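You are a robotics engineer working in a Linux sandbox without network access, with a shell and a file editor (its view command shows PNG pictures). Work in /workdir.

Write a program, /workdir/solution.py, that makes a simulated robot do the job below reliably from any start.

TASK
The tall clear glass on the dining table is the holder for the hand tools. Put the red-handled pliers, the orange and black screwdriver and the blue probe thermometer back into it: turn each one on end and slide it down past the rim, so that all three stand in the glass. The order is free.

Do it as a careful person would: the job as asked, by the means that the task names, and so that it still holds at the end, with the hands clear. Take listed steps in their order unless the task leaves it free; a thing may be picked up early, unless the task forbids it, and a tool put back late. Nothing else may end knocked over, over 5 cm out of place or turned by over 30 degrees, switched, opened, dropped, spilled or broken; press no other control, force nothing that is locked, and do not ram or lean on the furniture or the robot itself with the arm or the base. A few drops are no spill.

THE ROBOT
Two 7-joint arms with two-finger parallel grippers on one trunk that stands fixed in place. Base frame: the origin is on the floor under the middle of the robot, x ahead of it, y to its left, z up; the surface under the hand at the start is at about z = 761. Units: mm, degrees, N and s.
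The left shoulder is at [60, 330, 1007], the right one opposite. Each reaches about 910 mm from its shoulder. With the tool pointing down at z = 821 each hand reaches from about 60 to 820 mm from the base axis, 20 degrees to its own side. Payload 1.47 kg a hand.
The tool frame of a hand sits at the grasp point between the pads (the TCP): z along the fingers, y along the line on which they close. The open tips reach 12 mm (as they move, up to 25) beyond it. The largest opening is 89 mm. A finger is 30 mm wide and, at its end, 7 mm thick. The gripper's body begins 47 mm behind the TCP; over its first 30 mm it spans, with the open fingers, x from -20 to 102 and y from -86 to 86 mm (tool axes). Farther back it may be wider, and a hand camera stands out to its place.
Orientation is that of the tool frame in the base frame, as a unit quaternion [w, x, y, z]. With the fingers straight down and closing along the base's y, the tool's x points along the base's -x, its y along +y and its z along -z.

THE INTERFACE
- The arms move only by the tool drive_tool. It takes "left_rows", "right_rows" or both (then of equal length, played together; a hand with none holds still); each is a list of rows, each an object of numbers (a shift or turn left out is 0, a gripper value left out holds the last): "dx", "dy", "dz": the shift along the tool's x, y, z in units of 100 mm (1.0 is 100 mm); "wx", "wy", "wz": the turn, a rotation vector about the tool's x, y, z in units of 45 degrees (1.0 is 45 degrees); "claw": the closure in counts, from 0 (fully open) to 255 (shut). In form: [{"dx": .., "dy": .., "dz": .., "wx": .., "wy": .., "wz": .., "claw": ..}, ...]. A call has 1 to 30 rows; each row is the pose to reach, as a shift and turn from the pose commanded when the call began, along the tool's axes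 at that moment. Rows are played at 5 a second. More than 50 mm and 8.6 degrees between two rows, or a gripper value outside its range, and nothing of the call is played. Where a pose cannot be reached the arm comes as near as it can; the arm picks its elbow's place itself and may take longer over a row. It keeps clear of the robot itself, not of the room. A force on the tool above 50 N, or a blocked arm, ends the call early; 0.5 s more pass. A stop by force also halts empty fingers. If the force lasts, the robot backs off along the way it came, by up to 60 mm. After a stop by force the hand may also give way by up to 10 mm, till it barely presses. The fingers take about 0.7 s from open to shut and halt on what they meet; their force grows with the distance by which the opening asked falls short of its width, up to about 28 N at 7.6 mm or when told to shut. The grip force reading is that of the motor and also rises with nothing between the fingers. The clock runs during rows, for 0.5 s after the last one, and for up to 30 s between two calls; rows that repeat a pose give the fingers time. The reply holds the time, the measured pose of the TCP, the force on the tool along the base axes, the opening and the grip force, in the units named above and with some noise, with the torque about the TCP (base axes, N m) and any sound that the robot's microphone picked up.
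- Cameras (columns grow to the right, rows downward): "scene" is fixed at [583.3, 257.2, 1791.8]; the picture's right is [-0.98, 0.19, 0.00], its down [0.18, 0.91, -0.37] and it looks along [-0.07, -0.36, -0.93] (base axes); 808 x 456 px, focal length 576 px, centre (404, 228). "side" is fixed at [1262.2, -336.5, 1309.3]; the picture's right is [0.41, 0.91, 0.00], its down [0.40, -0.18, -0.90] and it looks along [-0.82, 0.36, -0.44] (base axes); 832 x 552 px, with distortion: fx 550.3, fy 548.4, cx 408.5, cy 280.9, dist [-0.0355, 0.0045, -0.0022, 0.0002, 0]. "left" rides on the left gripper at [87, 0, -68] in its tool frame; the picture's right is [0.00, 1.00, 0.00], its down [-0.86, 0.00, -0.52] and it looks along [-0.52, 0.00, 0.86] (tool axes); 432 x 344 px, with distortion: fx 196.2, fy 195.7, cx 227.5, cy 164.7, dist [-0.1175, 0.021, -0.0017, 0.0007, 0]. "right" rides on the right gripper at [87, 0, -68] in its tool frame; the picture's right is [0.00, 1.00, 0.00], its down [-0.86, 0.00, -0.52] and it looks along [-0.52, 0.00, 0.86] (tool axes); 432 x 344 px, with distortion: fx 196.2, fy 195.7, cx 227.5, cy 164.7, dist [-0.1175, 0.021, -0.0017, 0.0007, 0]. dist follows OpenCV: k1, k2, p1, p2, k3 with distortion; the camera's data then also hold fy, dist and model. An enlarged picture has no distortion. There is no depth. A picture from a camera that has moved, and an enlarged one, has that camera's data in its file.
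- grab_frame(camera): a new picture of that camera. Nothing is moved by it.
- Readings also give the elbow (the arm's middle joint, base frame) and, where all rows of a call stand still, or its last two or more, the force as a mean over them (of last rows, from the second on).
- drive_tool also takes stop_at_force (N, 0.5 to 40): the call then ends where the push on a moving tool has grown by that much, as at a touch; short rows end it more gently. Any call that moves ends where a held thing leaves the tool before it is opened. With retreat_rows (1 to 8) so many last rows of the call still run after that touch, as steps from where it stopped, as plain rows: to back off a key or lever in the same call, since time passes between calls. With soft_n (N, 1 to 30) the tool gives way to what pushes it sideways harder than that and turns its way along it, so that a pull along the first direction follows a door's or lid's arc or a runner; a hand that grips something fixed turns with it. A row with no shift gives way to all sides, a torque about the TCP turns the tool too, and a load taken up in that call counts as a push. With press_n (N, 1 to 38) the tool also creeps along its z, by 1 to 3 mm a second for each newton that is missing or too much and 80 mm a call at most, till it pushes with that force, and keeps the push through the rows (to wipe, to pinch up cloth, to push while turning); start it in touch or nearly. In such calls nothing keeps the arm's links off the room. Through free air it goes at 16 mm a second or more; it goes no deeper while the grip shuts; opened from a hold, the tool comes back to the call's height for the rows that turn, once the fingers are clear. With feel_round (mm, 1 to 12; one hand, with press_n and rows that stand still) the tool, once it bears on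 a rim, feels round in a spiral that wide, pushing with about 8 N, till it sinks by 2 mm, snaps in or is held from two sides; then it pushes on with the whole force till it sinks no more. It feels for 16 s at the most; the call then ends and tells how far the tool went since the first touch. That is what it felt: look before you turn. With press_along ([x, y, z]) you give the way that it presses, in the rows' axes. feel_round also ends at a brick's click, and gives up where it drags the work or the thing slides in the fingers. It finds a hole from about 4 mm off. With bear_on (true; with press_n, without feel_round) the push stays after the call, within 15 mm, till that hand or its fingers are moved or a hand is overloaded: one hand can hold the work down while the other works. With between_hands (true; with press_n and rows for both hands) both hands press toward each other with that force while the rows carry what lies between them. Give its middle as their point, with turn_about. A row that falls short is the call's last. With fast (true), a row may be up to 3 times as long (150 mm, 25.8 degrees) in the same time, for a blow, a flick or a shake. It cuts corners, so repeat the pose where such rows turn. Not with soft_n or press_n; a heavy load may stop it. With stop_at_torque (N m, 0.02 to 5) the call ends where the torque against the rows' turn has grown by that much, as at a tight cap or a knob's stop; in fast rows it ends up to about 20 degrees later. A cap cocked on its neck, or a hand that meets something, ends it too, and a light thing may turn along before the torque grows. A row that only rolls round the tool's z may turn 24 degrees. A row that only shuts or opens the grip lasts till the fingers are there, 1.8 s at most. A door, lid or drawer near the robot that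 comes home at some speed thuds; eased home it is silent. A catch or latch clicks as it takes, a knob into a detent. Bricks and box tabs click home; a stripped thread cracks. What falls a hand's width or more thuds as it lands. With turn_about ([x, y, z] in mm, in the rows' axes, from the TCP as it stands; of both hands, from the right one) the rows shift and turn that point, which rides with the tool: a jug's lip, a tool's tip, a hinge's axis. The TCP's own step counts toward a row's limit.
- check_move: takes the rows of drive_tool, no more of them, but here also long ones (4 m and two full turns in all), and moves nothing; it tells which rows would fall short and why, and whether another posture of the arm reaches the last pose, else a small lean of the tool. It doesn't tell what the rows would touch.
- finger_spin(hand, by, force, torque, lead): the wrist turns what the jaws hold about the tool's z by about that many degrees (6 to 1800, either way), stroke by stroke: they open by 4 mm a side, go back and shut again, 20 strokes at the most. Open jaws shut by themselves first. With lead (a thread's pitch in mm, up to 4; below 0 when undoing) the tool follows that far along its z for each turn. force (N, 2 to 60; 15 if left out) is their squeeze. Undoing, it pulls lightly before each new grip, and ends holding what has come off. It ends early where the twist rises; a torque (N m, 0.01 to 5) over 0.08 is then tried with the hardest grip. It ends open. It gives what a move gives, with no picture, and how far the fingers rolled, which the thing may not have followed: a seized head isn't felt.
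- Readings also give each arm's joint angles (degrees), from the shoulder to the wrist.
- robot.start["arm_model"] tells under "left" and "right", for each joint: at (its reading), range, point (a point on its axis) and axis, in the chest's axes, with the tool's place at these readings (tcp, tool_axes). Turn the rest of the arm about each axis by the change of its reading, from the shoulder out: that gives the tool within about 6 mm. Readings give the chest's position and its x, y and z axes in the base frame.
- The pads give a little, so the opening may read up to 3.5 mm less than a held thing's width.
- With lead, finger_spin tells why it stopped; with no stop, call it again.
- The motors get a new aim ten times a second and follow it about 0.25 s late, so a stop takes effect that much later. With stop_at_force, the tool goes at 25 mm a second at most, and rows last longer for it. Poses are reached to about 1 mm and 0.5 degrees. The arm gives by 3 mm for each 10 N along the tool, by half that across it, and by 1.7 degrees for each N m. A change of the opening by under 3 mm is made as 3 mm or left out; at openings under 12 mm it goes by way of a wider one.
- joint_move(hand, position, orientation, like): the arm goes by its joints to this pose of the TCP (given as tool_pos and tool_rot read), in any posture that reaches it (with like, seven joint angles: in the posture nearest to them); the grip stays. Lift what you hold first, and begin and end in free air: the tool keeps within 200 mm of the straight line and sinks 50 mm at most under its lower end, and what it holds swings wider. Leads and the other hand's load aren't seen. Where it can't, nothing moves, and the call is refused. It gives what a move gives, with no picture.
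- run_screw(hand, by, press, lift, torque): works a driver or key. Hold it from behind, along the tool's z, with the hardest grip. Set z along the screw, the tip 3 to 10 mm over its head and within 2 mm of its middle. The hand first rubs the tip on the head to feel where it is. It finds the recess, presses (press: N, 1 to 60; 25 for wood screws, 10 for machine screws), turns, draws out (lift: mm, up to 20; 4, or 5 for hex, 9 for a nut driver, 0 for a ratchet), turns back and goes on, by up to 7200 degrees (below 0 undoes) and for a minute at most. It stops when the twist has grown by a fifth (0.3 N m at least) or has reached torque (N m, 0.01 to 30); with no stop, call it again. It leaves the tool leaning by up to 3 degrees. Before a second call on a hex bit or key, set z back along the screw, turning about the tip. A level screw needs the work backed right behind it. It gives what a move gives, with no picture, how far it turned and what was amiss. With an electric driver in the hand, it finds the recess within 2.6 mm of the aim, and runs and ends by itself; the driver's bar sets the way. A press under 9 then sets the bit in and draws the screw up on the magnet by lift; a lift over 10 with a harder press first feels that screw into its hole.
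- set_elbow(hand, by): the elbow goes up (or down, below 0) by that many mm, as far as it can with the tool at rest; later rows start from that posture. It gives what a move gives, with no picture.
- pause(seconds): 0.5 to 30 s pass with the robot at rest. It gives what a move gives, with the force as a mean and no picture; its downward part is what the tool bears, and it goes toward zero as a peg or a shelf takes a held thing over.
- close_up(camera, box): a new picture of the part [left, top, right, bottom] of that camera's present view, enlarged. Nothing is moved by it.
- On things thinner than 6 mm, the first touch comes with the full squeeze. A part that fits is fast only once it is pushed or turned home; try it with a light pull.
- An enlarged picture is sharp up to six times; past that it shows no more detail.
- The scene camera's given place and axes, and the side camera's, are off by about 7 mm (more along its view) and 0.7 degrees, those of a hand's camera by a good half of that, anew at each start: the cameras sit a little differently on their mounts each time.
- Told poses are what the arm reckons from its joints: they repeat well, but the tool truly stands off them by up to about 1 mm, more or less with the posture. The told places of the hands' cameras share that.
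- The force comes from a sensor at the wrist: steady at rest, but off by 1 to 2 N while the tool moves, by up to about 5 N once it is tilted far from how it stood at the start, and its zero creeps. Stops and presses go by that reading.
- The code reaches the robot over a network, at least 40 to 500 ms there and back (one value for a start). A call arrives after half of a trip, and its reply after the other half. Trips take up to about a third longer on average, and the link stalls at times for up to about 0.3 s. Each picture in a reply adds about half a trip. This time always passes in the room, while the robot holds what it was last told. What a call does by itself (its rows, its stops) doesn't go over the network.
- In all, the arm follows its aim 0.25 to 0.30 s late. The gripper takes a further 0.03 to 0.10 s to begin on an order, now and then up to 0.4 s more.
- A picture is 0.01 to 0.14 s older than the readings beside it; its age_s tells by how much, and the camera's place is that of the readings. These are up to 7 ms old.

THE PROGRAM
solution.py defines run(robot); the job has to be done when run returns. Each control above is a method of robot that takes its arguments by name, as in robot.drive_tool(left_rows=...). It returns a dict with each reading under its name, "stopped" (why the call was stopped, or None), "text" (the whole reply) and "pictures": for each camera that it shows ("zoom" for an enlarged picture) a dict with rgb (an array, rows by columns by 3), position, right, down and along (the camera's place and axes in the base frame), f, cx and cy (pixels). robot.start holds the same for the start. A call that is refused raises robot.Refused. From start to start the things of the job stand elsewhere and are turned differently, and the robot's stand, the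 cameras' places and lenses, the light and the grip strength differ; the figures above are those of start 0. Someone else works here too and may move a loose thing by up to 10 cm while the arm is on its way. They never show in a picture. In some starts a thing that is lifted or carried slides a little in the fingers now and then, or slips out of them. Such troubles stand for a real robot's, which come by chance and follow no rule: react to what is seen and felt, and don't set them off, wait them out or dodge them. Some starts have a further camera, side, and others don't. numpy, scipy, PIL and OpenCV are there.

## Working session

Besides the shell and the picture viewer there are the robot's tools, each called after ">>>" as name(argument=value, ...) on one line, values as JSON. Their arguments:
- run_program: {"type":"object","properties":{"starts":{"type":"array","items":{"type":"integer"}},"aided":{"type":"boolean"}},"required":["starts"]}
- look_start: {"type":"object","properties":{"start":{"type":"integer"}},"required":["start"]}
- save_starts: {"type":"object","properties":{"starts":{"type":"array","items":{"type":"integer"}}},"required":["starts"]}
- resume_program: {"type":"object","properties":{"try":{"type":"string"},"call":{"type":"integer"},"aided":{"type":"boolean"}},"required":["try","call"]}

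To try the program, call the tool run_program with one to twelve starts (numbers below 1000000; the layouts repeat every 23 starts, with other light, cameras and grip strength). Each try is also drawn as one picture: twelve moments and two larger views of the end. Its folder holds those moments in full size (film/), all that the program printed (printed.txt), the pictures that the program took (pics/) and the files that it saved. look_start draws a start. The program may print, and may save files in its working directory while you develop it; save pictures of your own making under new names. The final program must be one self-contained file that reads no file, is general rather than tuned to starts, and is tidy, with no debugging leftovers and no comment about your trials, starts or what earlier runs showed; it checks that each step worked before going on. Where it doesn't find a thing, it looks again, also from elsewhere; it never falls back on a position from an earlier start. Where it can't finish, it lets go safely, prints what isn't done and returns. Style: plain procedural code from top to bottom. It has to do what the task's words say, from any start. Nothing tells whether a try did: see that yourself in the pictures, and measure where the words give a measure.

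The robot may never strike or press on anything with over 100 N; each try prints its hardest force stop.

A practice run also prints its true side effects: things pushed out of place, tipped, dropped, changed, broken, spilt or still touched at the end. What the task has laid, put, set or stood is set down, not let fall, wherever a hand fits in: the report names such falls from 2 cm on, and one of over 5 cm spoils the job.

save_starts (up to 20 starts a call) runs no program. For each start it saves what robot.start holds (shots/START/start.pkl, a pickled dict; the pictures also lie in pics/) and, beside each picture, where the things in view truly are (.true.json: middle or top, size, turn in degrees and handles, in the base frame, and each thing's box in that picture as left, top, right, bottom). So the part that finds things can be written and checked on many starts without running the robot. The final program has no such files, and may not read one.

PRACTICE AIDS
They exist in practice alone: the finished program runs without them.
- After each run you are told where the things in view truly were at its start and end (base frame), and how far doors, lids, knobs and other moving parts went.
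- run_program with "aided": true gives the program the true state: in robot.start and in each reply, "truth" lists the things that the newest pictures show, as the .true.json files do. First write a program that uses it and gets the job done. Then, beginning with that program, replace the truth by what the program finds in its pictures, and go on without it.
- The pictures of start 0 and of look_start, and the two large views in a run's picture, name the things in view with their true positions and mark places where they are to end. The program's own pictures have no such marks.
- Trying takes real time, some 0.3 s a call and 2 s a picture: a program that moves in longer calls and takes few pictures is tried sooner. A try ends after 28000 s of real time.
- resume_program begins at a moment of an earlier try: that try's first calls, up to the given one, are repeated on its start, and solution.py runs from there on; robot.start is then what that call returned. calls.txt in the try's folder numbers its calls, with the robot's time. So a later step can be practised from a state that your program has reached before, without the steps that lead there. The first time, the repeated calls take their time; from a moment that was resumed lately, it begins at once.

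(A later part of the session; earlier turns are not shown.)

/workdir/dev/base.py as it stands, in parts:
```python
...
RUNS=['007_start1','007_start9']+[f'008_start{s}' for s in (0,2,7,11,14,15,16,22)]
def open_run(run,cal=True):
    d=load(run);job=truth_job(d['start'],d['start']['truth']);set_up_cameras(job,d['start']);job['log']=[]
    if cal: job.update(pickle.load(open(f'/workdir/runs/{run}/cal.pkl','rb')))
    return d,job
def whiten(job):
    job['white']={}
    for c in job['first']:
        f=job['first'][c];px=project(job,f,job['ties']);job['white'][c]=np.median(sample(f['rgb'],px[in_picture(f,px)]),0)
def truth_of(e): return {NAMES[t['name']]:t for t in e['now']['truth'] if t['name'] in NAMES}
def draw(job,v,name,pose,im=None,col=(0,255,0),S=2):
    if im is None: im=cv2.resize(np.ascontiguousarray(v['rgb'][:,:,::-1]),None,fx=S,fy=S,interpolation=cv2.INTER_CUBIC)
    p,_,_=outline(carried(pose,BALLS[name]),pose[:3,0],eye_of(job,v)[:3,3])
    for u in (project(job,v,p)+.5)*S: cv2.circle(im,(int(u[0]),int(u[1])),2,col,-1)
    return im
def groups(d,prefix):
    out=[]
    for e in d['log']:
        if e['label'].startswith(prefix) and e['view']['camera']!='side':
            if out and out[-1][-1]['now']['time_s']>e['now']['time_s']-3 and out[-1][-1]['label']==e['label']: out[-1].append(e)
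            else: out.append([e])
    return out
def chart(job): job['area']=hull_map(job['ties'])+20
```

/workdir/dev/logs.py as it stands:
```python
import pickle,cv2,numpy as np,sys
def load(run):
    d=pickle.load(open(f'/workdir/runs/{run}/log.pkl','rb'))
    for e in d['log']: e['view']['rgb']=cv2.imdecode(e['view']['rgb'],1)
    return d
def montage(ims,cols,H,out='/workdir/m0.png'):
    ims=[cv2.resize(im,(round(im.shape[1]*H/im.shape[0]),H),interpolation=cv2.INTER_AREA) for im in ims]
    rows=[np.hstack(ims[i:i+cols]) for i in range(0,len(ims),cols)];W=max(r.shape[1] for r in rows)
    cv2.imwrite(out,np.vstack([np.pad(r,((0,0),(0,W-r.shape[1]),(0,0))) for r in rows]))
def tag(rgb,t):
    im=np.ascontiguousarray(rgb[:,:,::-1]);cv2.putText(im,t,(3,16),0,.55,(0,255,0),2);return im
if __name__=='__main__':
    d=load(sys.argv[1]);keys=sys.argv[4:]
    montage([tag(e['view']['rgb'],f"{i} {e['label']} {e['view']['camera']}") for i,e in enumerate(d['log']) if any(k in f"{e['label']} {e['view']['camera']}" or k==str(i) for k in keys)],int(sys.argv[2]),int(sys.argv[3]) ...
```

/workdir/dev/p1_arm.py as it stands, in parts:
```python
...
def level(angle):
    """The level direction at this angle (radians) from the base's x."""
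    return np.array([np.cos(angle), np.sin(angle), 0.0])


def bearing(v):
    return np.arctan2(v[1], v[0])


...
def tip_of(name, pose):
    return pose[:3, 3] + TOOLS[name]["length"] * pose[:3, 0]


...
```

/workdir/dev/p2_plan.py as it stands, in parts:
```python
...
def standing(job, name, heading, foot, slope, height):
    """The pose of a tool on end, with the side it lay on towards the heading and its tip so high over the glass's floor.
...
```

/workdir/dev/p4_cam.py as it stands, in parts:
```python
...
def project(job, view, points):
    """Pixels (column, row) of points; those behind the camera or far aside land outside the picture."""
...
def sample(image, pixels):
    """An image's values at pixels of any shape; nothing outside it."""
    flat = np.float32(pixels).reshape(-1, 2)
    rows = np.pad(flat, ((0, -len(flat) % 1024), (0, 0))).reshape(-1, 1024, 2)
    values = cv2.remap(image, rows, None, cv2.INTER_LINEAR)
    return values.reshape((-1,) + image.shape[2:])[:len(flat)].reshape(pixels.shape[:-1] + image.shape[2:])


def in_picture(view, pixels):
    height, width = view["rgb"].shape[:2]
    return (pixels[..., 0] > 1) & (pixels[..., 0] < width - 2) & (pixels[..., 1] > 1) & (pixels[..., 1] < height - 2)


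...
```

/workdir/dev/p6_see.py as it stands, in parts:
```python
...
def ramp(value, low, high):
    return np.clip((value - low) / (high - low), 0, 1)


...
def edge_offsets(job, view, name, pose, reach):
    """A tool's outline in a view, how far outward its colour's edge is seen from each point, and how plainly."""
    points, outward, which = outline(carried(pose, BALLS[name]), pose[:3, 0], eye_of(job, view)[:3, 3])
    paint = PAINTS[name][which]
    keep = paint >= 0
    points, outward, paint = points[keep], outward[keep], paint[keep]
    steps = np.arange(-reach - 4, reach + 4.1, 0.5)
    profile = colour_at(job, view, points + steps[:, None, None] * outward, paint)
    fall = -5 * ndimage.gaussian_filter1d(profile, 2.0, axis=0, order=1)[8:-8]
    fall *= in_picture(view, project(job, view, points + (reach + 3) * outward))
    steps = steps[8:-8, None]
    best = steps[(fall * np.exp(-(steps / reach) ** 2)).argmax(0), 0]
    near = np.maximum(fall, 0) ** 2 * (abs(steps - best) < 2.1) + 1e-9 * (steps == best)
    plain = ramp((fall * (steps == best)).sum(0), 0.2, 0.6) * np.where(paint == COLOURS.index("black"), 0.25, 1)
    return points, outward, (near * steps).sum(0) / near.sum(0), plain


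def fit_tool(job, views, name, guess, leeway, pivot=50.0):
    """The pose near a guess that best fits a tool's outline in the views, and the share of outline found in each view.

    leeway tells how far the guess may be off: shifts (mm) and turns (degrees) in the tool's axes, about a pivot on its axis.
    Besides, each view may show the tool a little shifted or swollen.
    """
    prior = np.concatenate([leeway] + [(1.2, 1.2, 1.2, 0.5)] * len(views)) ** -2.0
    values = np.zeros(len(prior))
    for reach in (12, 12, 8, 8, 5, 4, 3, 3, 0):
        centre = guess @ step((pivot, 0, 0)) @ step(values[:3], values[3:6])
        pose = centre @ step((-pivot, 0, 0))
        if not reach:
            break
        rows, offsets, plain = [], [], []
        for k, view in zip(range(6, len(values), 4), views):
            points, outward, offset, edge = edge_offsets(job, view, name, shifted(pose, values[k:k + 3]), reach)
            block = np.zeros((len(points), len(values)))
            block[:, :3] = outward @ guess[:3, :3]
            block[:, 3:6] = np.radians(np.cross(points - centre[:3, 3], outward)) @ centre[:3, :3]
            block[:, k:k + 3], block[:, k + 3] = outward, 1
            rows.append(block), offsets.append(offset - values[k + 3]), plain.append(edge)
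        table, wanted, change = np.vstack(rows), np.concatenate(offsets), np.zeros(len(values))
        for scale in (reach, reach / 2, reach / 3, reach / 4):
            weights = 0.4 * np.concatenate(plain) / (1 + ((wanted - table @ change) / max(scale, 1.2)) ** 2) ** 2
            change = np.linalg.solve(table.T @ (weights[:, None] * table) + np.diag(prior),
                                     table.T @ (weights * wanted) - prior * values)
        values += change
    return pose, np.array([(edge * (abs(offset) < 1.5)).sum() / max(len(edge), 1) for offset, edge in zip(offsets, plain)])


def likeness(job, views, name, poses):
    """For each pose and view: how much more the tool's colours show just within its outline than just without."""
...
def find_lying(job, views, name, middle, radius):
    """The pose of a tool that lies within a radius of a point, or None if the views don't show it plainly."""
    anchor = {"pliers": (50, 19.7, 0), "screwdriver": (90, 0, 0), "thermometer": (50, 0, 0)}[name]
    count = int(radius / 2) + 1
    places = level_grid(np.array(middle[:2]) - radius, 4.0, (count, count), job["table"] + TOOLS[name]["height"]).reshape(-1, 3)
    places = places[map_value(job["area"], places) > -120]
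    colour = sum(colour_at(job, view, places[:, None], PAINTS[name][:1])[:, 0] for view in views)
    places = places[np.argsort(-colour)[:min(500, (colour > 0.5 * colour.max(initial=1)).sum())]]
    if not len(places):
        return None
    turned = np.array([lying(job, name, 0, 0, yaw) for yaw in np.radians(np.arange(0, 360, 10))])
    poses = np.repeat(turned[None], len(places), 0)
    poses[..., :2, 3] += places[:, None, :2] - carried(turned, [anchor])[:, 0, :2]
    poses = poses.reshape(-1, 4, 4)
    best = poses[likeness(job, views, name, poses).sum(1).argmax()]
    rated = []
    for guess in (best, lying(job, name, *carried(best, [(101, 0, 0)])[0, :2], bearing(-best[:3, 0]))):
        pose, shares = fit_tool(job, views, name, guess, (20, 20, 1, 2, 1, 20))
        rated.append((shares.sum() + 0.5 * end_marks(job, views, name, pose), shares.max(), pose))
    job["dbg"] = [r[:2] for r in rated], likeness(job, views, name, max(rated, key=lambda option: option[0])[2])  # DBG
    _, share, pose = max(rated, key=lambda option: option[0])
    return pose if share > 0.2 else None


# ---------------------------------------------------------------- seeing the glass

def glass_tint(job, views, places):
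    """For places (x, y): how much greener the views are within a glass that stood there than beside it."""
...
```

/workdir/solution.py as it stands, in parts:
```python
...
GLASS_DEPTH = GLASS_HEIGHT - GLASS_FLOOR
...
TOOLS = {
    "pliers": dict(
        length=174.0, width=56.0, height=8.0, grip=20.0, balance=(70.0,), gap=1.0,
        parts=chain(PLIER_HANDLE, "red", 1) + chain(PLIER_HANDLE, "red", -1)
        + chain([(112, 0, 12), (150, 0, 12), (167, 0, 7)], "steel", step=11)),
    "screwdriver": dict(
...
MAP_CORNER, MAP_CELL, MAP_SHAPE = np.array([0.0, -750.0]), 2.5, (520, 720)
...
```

View /workdir/m0.png

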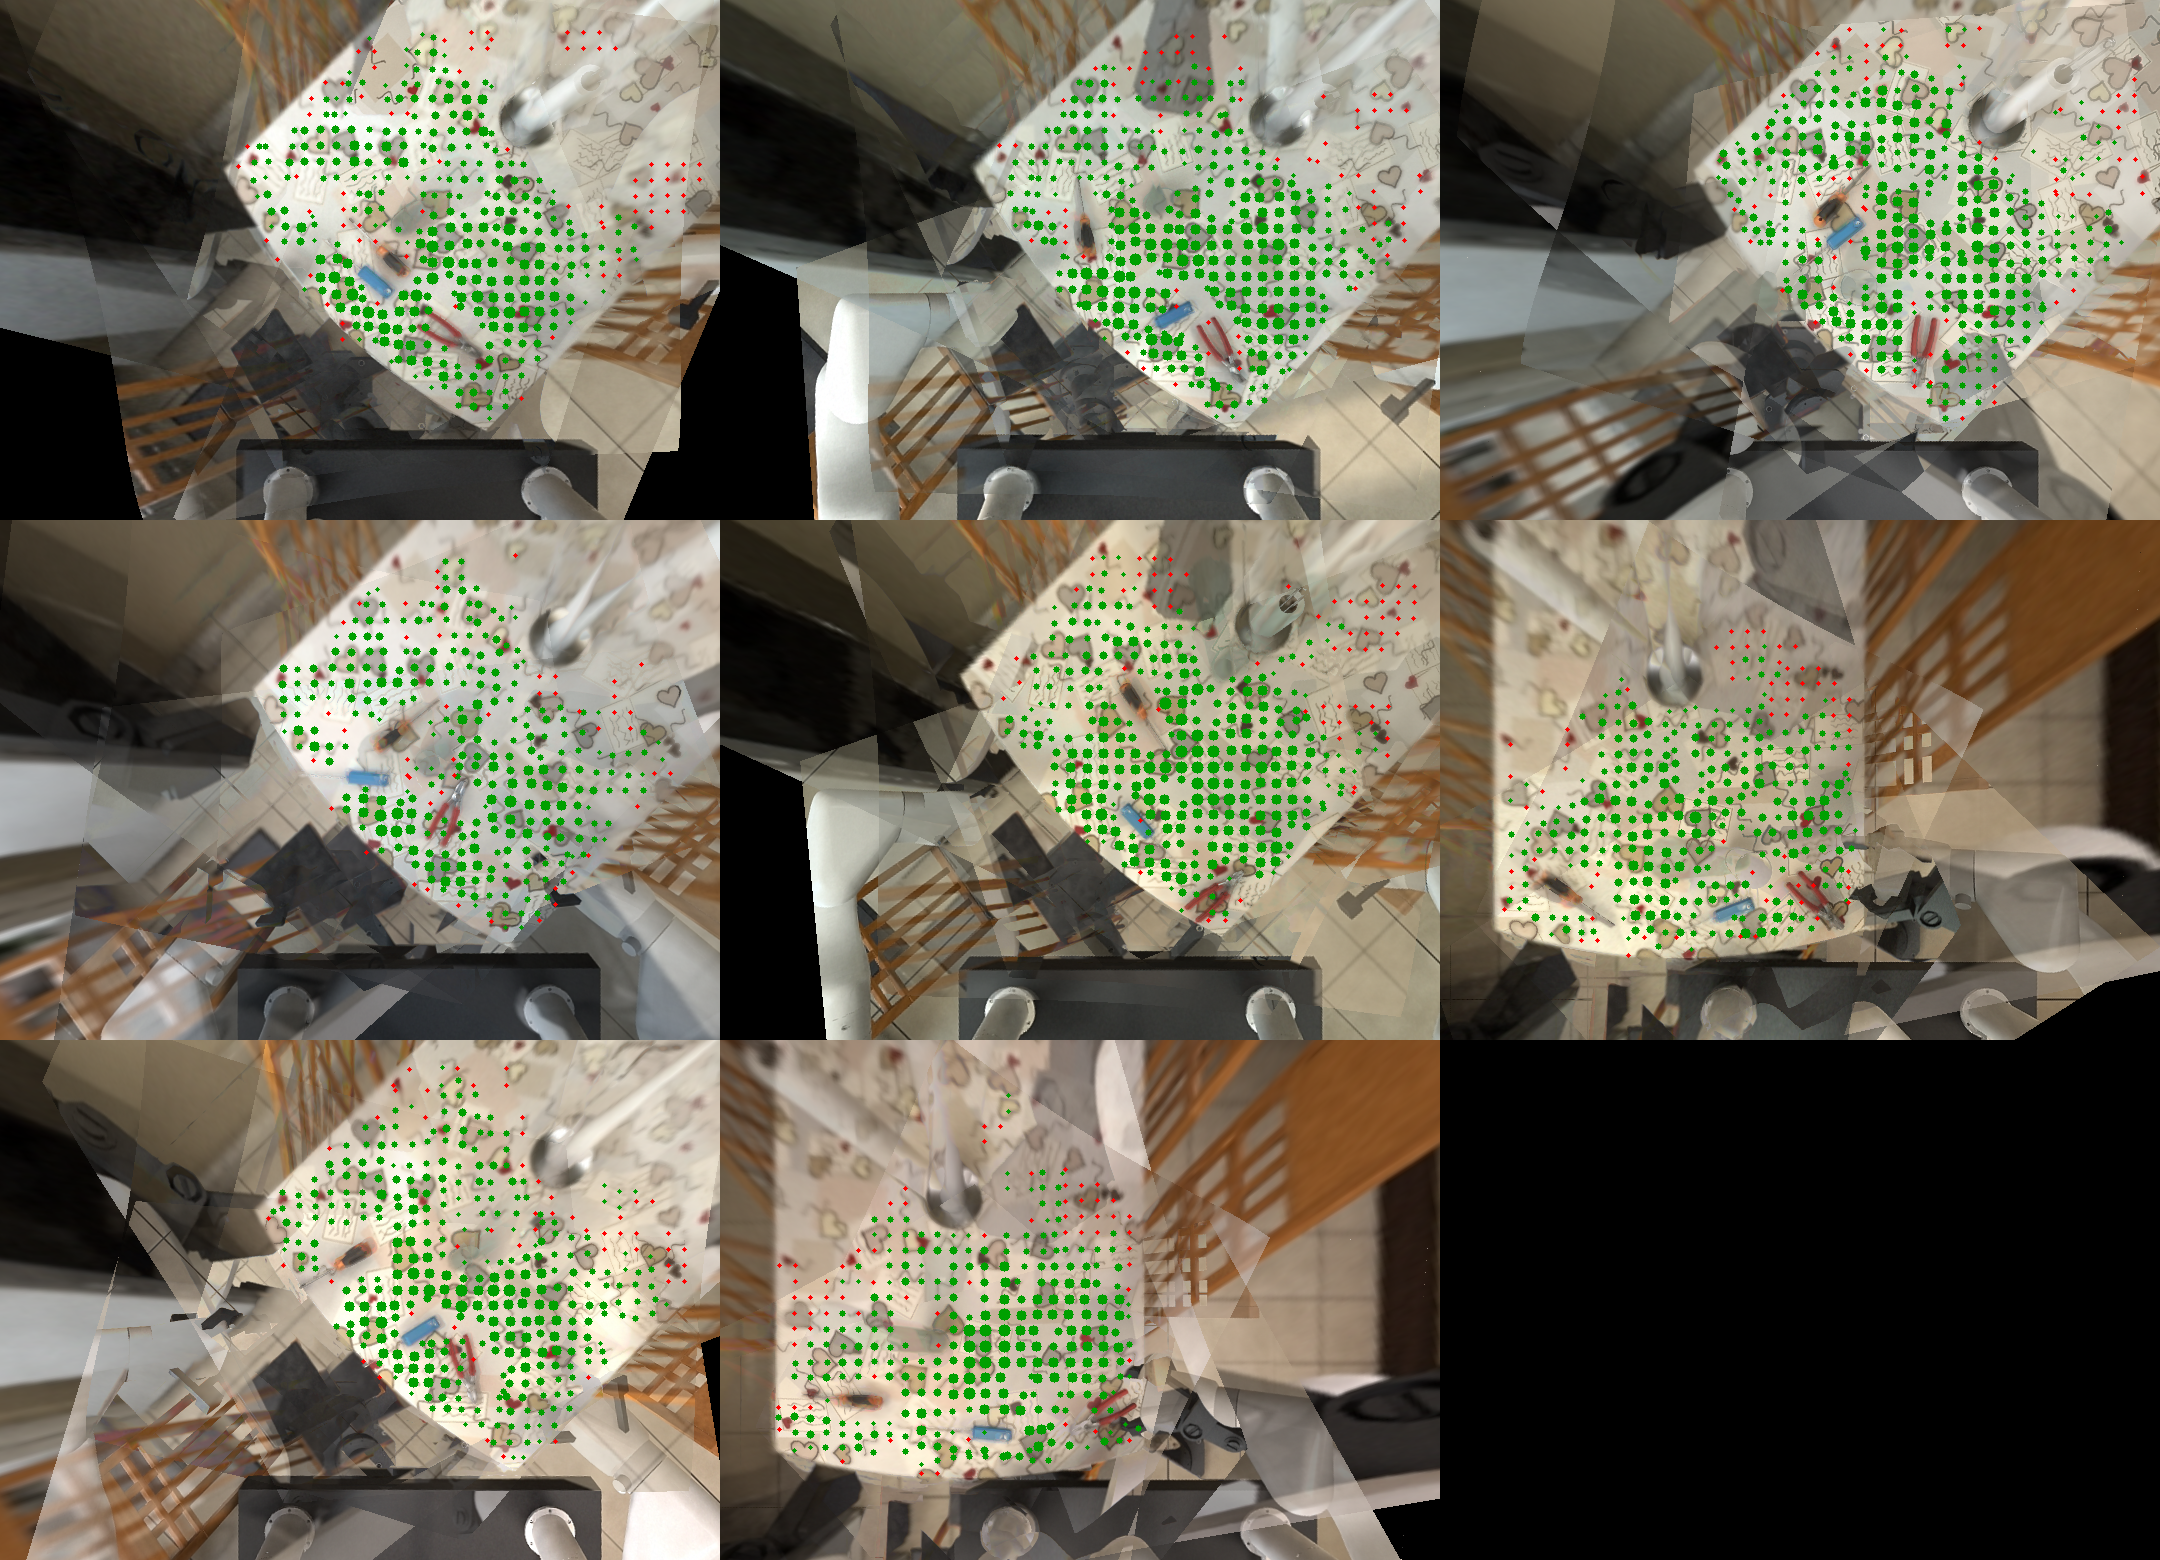

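```bash
cd /workdir/dev && cat >> p5_table.py <<'E'


def depth_within(mask):
    """For each cell of a map, how far it lies within a mask (mm); below zero outside."""
    return (ndimage.distance_transform_edt(mask) - ndimage.distance_transform_edt(~mask)) * MAP_CELL


def cells_of(points):
    cells = np.round((np.array(points)[:, :2] - MAP_CORNER) / MAP_CELL)
    return np.int32(cells.clip(0, np.array(MAP_SHAPE) - 1))


def hull_of(points):
    mask = np.zeros(MAP_SHAPE, np.uint8)
    return depth_within(cv2.fillConvexPoly(mask, cv2.convexHull(cells_of(points)[:, ::-1].copy()), 1) > 0)


def chart_table(job, cloth):
    """From points where the cloth was seen: the table's area, its bare part, and the cloth's colour in each camera."""
    unseen = np.ones(MAP_SHAPE, bool)
    unseen[tuple(cells_of(cloth).T)] = False
    job["area"] = hull_of(cloth)
    job["bare"] = depth_within(depth_within(unseen) < 65)
    for camera, view in job["first"].items():
        pixels = project(job, view, cloth)
        pixels = pixels[in_picture(view, pixels)]
        if len(pixels) > 20:
            job["white"][camera] = np.median(sample(view["rgb"], pixels), 0)
E
python3 - <<'E'
s=open('/workdir/dev/p6_see.py').read()
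s=s.replace('''    plain = ramp((fall * (steps == best)).sum(0), 0.2, 0.6) * np.where(paint == COLOURS.index("black"), 0.25, 1)
    return points, outward, (near * steps).sum(0) / near.sum(0), plain
''','''    worth = np.where(paint == COLOURS.index("black"), 0.25, 1)
    plain = ramp((fall * (steps == best)).sum(0), 0.2, 0.6) * worth / max(worth.sum(), 1)
    return points, outward, (near * steps).sum(0) / near.sum(0), plain
''')
s=s.replace("weights = 0.4 * np.concatenate(plain)","weights = 25 * np.concatenate(plain)")
s=s.replace("[(edge * (abs(offset) < 1.5)).sum() / max(len(edge), 1) for","[edge[abs(offset) < 1.5].sum() for")
s=s.replace("return pose if share > 0.2 else None","return pose if share > 0.45 else None")
s=s.replace('''

# ---------------------------------------------------------------- seeing the glass''','''

def find_standing(job, views, name, facing):
    """The pose of a tool that stands in the glass, its flat side about towards a direction, and the shares of outline found."""
    chance = np.random.default_rng(0)
    poses = []
    for _ in range(900):
        foot, at_rim = (radius * np.sqrt(chance.random()) * level(chance.uniform(0, 2 * np.pi))[:2] for radius in (24, 26))
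        poses.append(standing(job, name, facing + chance.normal(0, 0.6), foot, (at_rim - foot) / GLASS_DEPTH, 0))
    poses = np.array(poses)
    scores = likeness(job, views, name, poses).sum(1)
    fits = [fit_tool(job, views, name, pose, (6, 8, 8, 20, 6, 6)) for pose in poses[np.argsort(-scores)[:4]]]
    return max(fits, key=lambda fit: fit[1].sum())


# ---------------------------------------------------------------- seeing the glass''')
open('/workdir/dev/p6_see.py','w').write(s)
E
cat > t_stand.py <<'E'
from base import *
ims=[]
for run in RUNS:
    d,job=open_run(run);whiten(job);chart(job);done=[]
    for g in groups(d,'released'):
        name=g[0]['label'].split()[1];done.append(name)
        tr={}
        for e in g: tr.update(truth_of(e))
        job['glass']=np.array([t['centre'][:2] for e in g for t in e['now']['truth'] if t['name']=='pint glass'][-1])
        views=[e['view'] for e in g];o=[];pics=[None]*3
        if name=='pliers': facing=bearing(job['glass'])
        for n in done:
            if n not in tr: continue
            t=time.time();P,sh=find_standing(job,views,n,facing)
            c=P[:3,3]+P[:3,0]*TOOLS[n]['length']/2;e=(c-tr[n]['centre'])@P[:3,:3]
            if n=='pliers': e[1]=abs(e[1])-7.5
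            tip=tip_of(n,P)-[*job['glass'],769]
            o.append(f"{n[0]} err{np.int32(np.round(e))} tip{np.int32(np.round(tip))} {np.int32(sh*100)}")
            pics=[draw(job,v,n,P,im,dict(p=(0,255,0),s=(255,255,0),t=(0,255,255))[n[0]]) for v,im in zip(views,pics)]
        print(run[4:],' | '.join(o),'%.1fs'%(time.time()-t))
        if run in sys.argv[1:] and name!='pliers': ims+=pics
montage(ims,3,450)
E
python3 t_stand.py 007_start1 008_start15
```

```text
start1 p err[-1 -1 -3] tip[3 1 2] [93 59 40] 0.2s
start1 p err[-1 -1 -3] tip[4 3 1] [70 31 27] | s err[-1  0  2] tip[-7 -1  3] [81 75 74] 0.1s
start1 p err[-1  2  2] tip[ 8 -6  3] [86 66] | s err[ 0 -3  1] tip[-26   8   2] [82 76] | t err[32  2  0] tip[ 46 -17  24] [54 59] 0.1s
start9 p err[1 1 1] tip[4 5 0] [95 48 62] 0.2s
start9 p err[1 0 1] tip[3 6 0] [49 29 45] | s err[ 0 -2  5] tip[-6  2  1] [83 55 70] 0.1s
start9 p err[1 0 0] tip[3 6 1] [43 36 49] | s err[ 0 -1  5] tip[-7  3  1] [81 38 69] | t err[ 0 -2  2] tip[-15   5   1] [60 87 85] 0.2s
start0 p err[-54 302 130] tip[ 3 19  1] [0 0 0] 0.2s
start0 p err[-74 254 186] tip[ 7 -4  1] [0 0 1] | s err[-1  1  3] tip[-2  5  2] [62 85 67] 0.1s
start0 p err[-77 331   1] tip[16 12  1] [0 0 0] | s err[0 1 4] tip[-2  5  1] [64 40 37] | t err[ 0  1 -1] tip[-28   4   1] [99 76 62] 0.2s
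start2 p err[-1  1 -1] tip[ 3 -1  1] [93 79 93] 0.2s
start2 p err[0 1 0] tip[ 3 -1  0] [53 29 38] | s err[-1  0  5] tip[-1  7  2] [69 69 74] 0.1s
start2 p err[0 1 0] tip[ 4 -1  0] [55 31 17] | s err[-1 -4  0] tip[-2  6  2] [66 82 44] | t err[-123 -154   68] tip[-1 15 -2] [0 0 5] 0.2s
start7 p err[0 0 0] tip[5 1 1] [79 47 67] 0.2s
start7 p err[-1  0 -1] tip[4 3 1] [54 52 40] | s err[ 0 -1  6] tip[-25   4   1] [75 87 57] 0.1s
start7 p err[-1  0  0] tip[7 2 1] [58 43 44] | s err[ 0 -2  3] tip[-29   7   2] [81 43 64] | t err[ 0 -2  1] tip[-12   8   1] [78 81 88] 0.2s
start11 p err[ 1 -1 -1] tip[ 7 17  0] [48 37 58] 0.2s
start11 p err[ 0 -1  3] tip[10 21  1] [44 59 19] | s err[0 0 4] tip[-10 -24   2] [88 81 49] 0.1s
start14 p err[ 1  1 -2] tip[ 3 -1 -1] [95 52 72] 0.2s
start14 p err[-1  0 -1] tip[6 6 1] [47 50 26] | s err[1 1 3] tip[-7  0  1] [75 75 65] 0.1s
start14 p err[ 1  1 -1] tip[ 6 -1  0] [51 27 44] | s err[1 0 3] tip[-9  0  1] [75 15 70] | t err[ 1 -1  0] tip[-15   4   0] [62 82 88] 0.2s
start15 p err[-1  4 -2] tip[13 17  2] [53 63 21] 0.2s
start15 p err[ 0  1 -1] tip[17 13  2] [30 65 22] | s err[1 0 5] tip[-15 -18   0] [85 71 47] 0.1s
start15 p err[0 6 5] tip[13 15  0] [49 36 19] | s err[1 0 5] tip[-15 -17   0] [83 67 21] | t err[ 1  3 -2] tip[-18   1   1] [36 68 77] 0.2s
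start16 p err[-96 356 418] tip[-2 42  1] [28  0  0] 0.2s
start16 p err[-101  425  329] tip[-3 17 -1] [11  0  0] | s err[ 0 -1  6] tip[ 4 -2  1] [78 68 91] 0.1s
start16 p err[-93 472 256] tip[ 0  6 -1] [11  0  0] | s err[ 0 -1  6] tip[ 4 -1  1] [81 21 85] | t err[0 0 4] tip[-12   8   1] [80 86 85] 0.2s
start22 p err[-1 -1  1] tip[8 2 2] [92 56 48] 0.2s
start22 p err[-3  0  1] tip[8 6 4] [66 35 29] | s err[-2  2  5] tip[-23   4   3] [78 69 49] 0.1s
start22 p err[-1 -2  1] tip[7 5 2] [61 33 24] | s err[-2  1  6] tip[-22   4   3] [69 66 21] | t err[-2  3  0] tip[-12  14   4] [93 85 95] 0.2s
```

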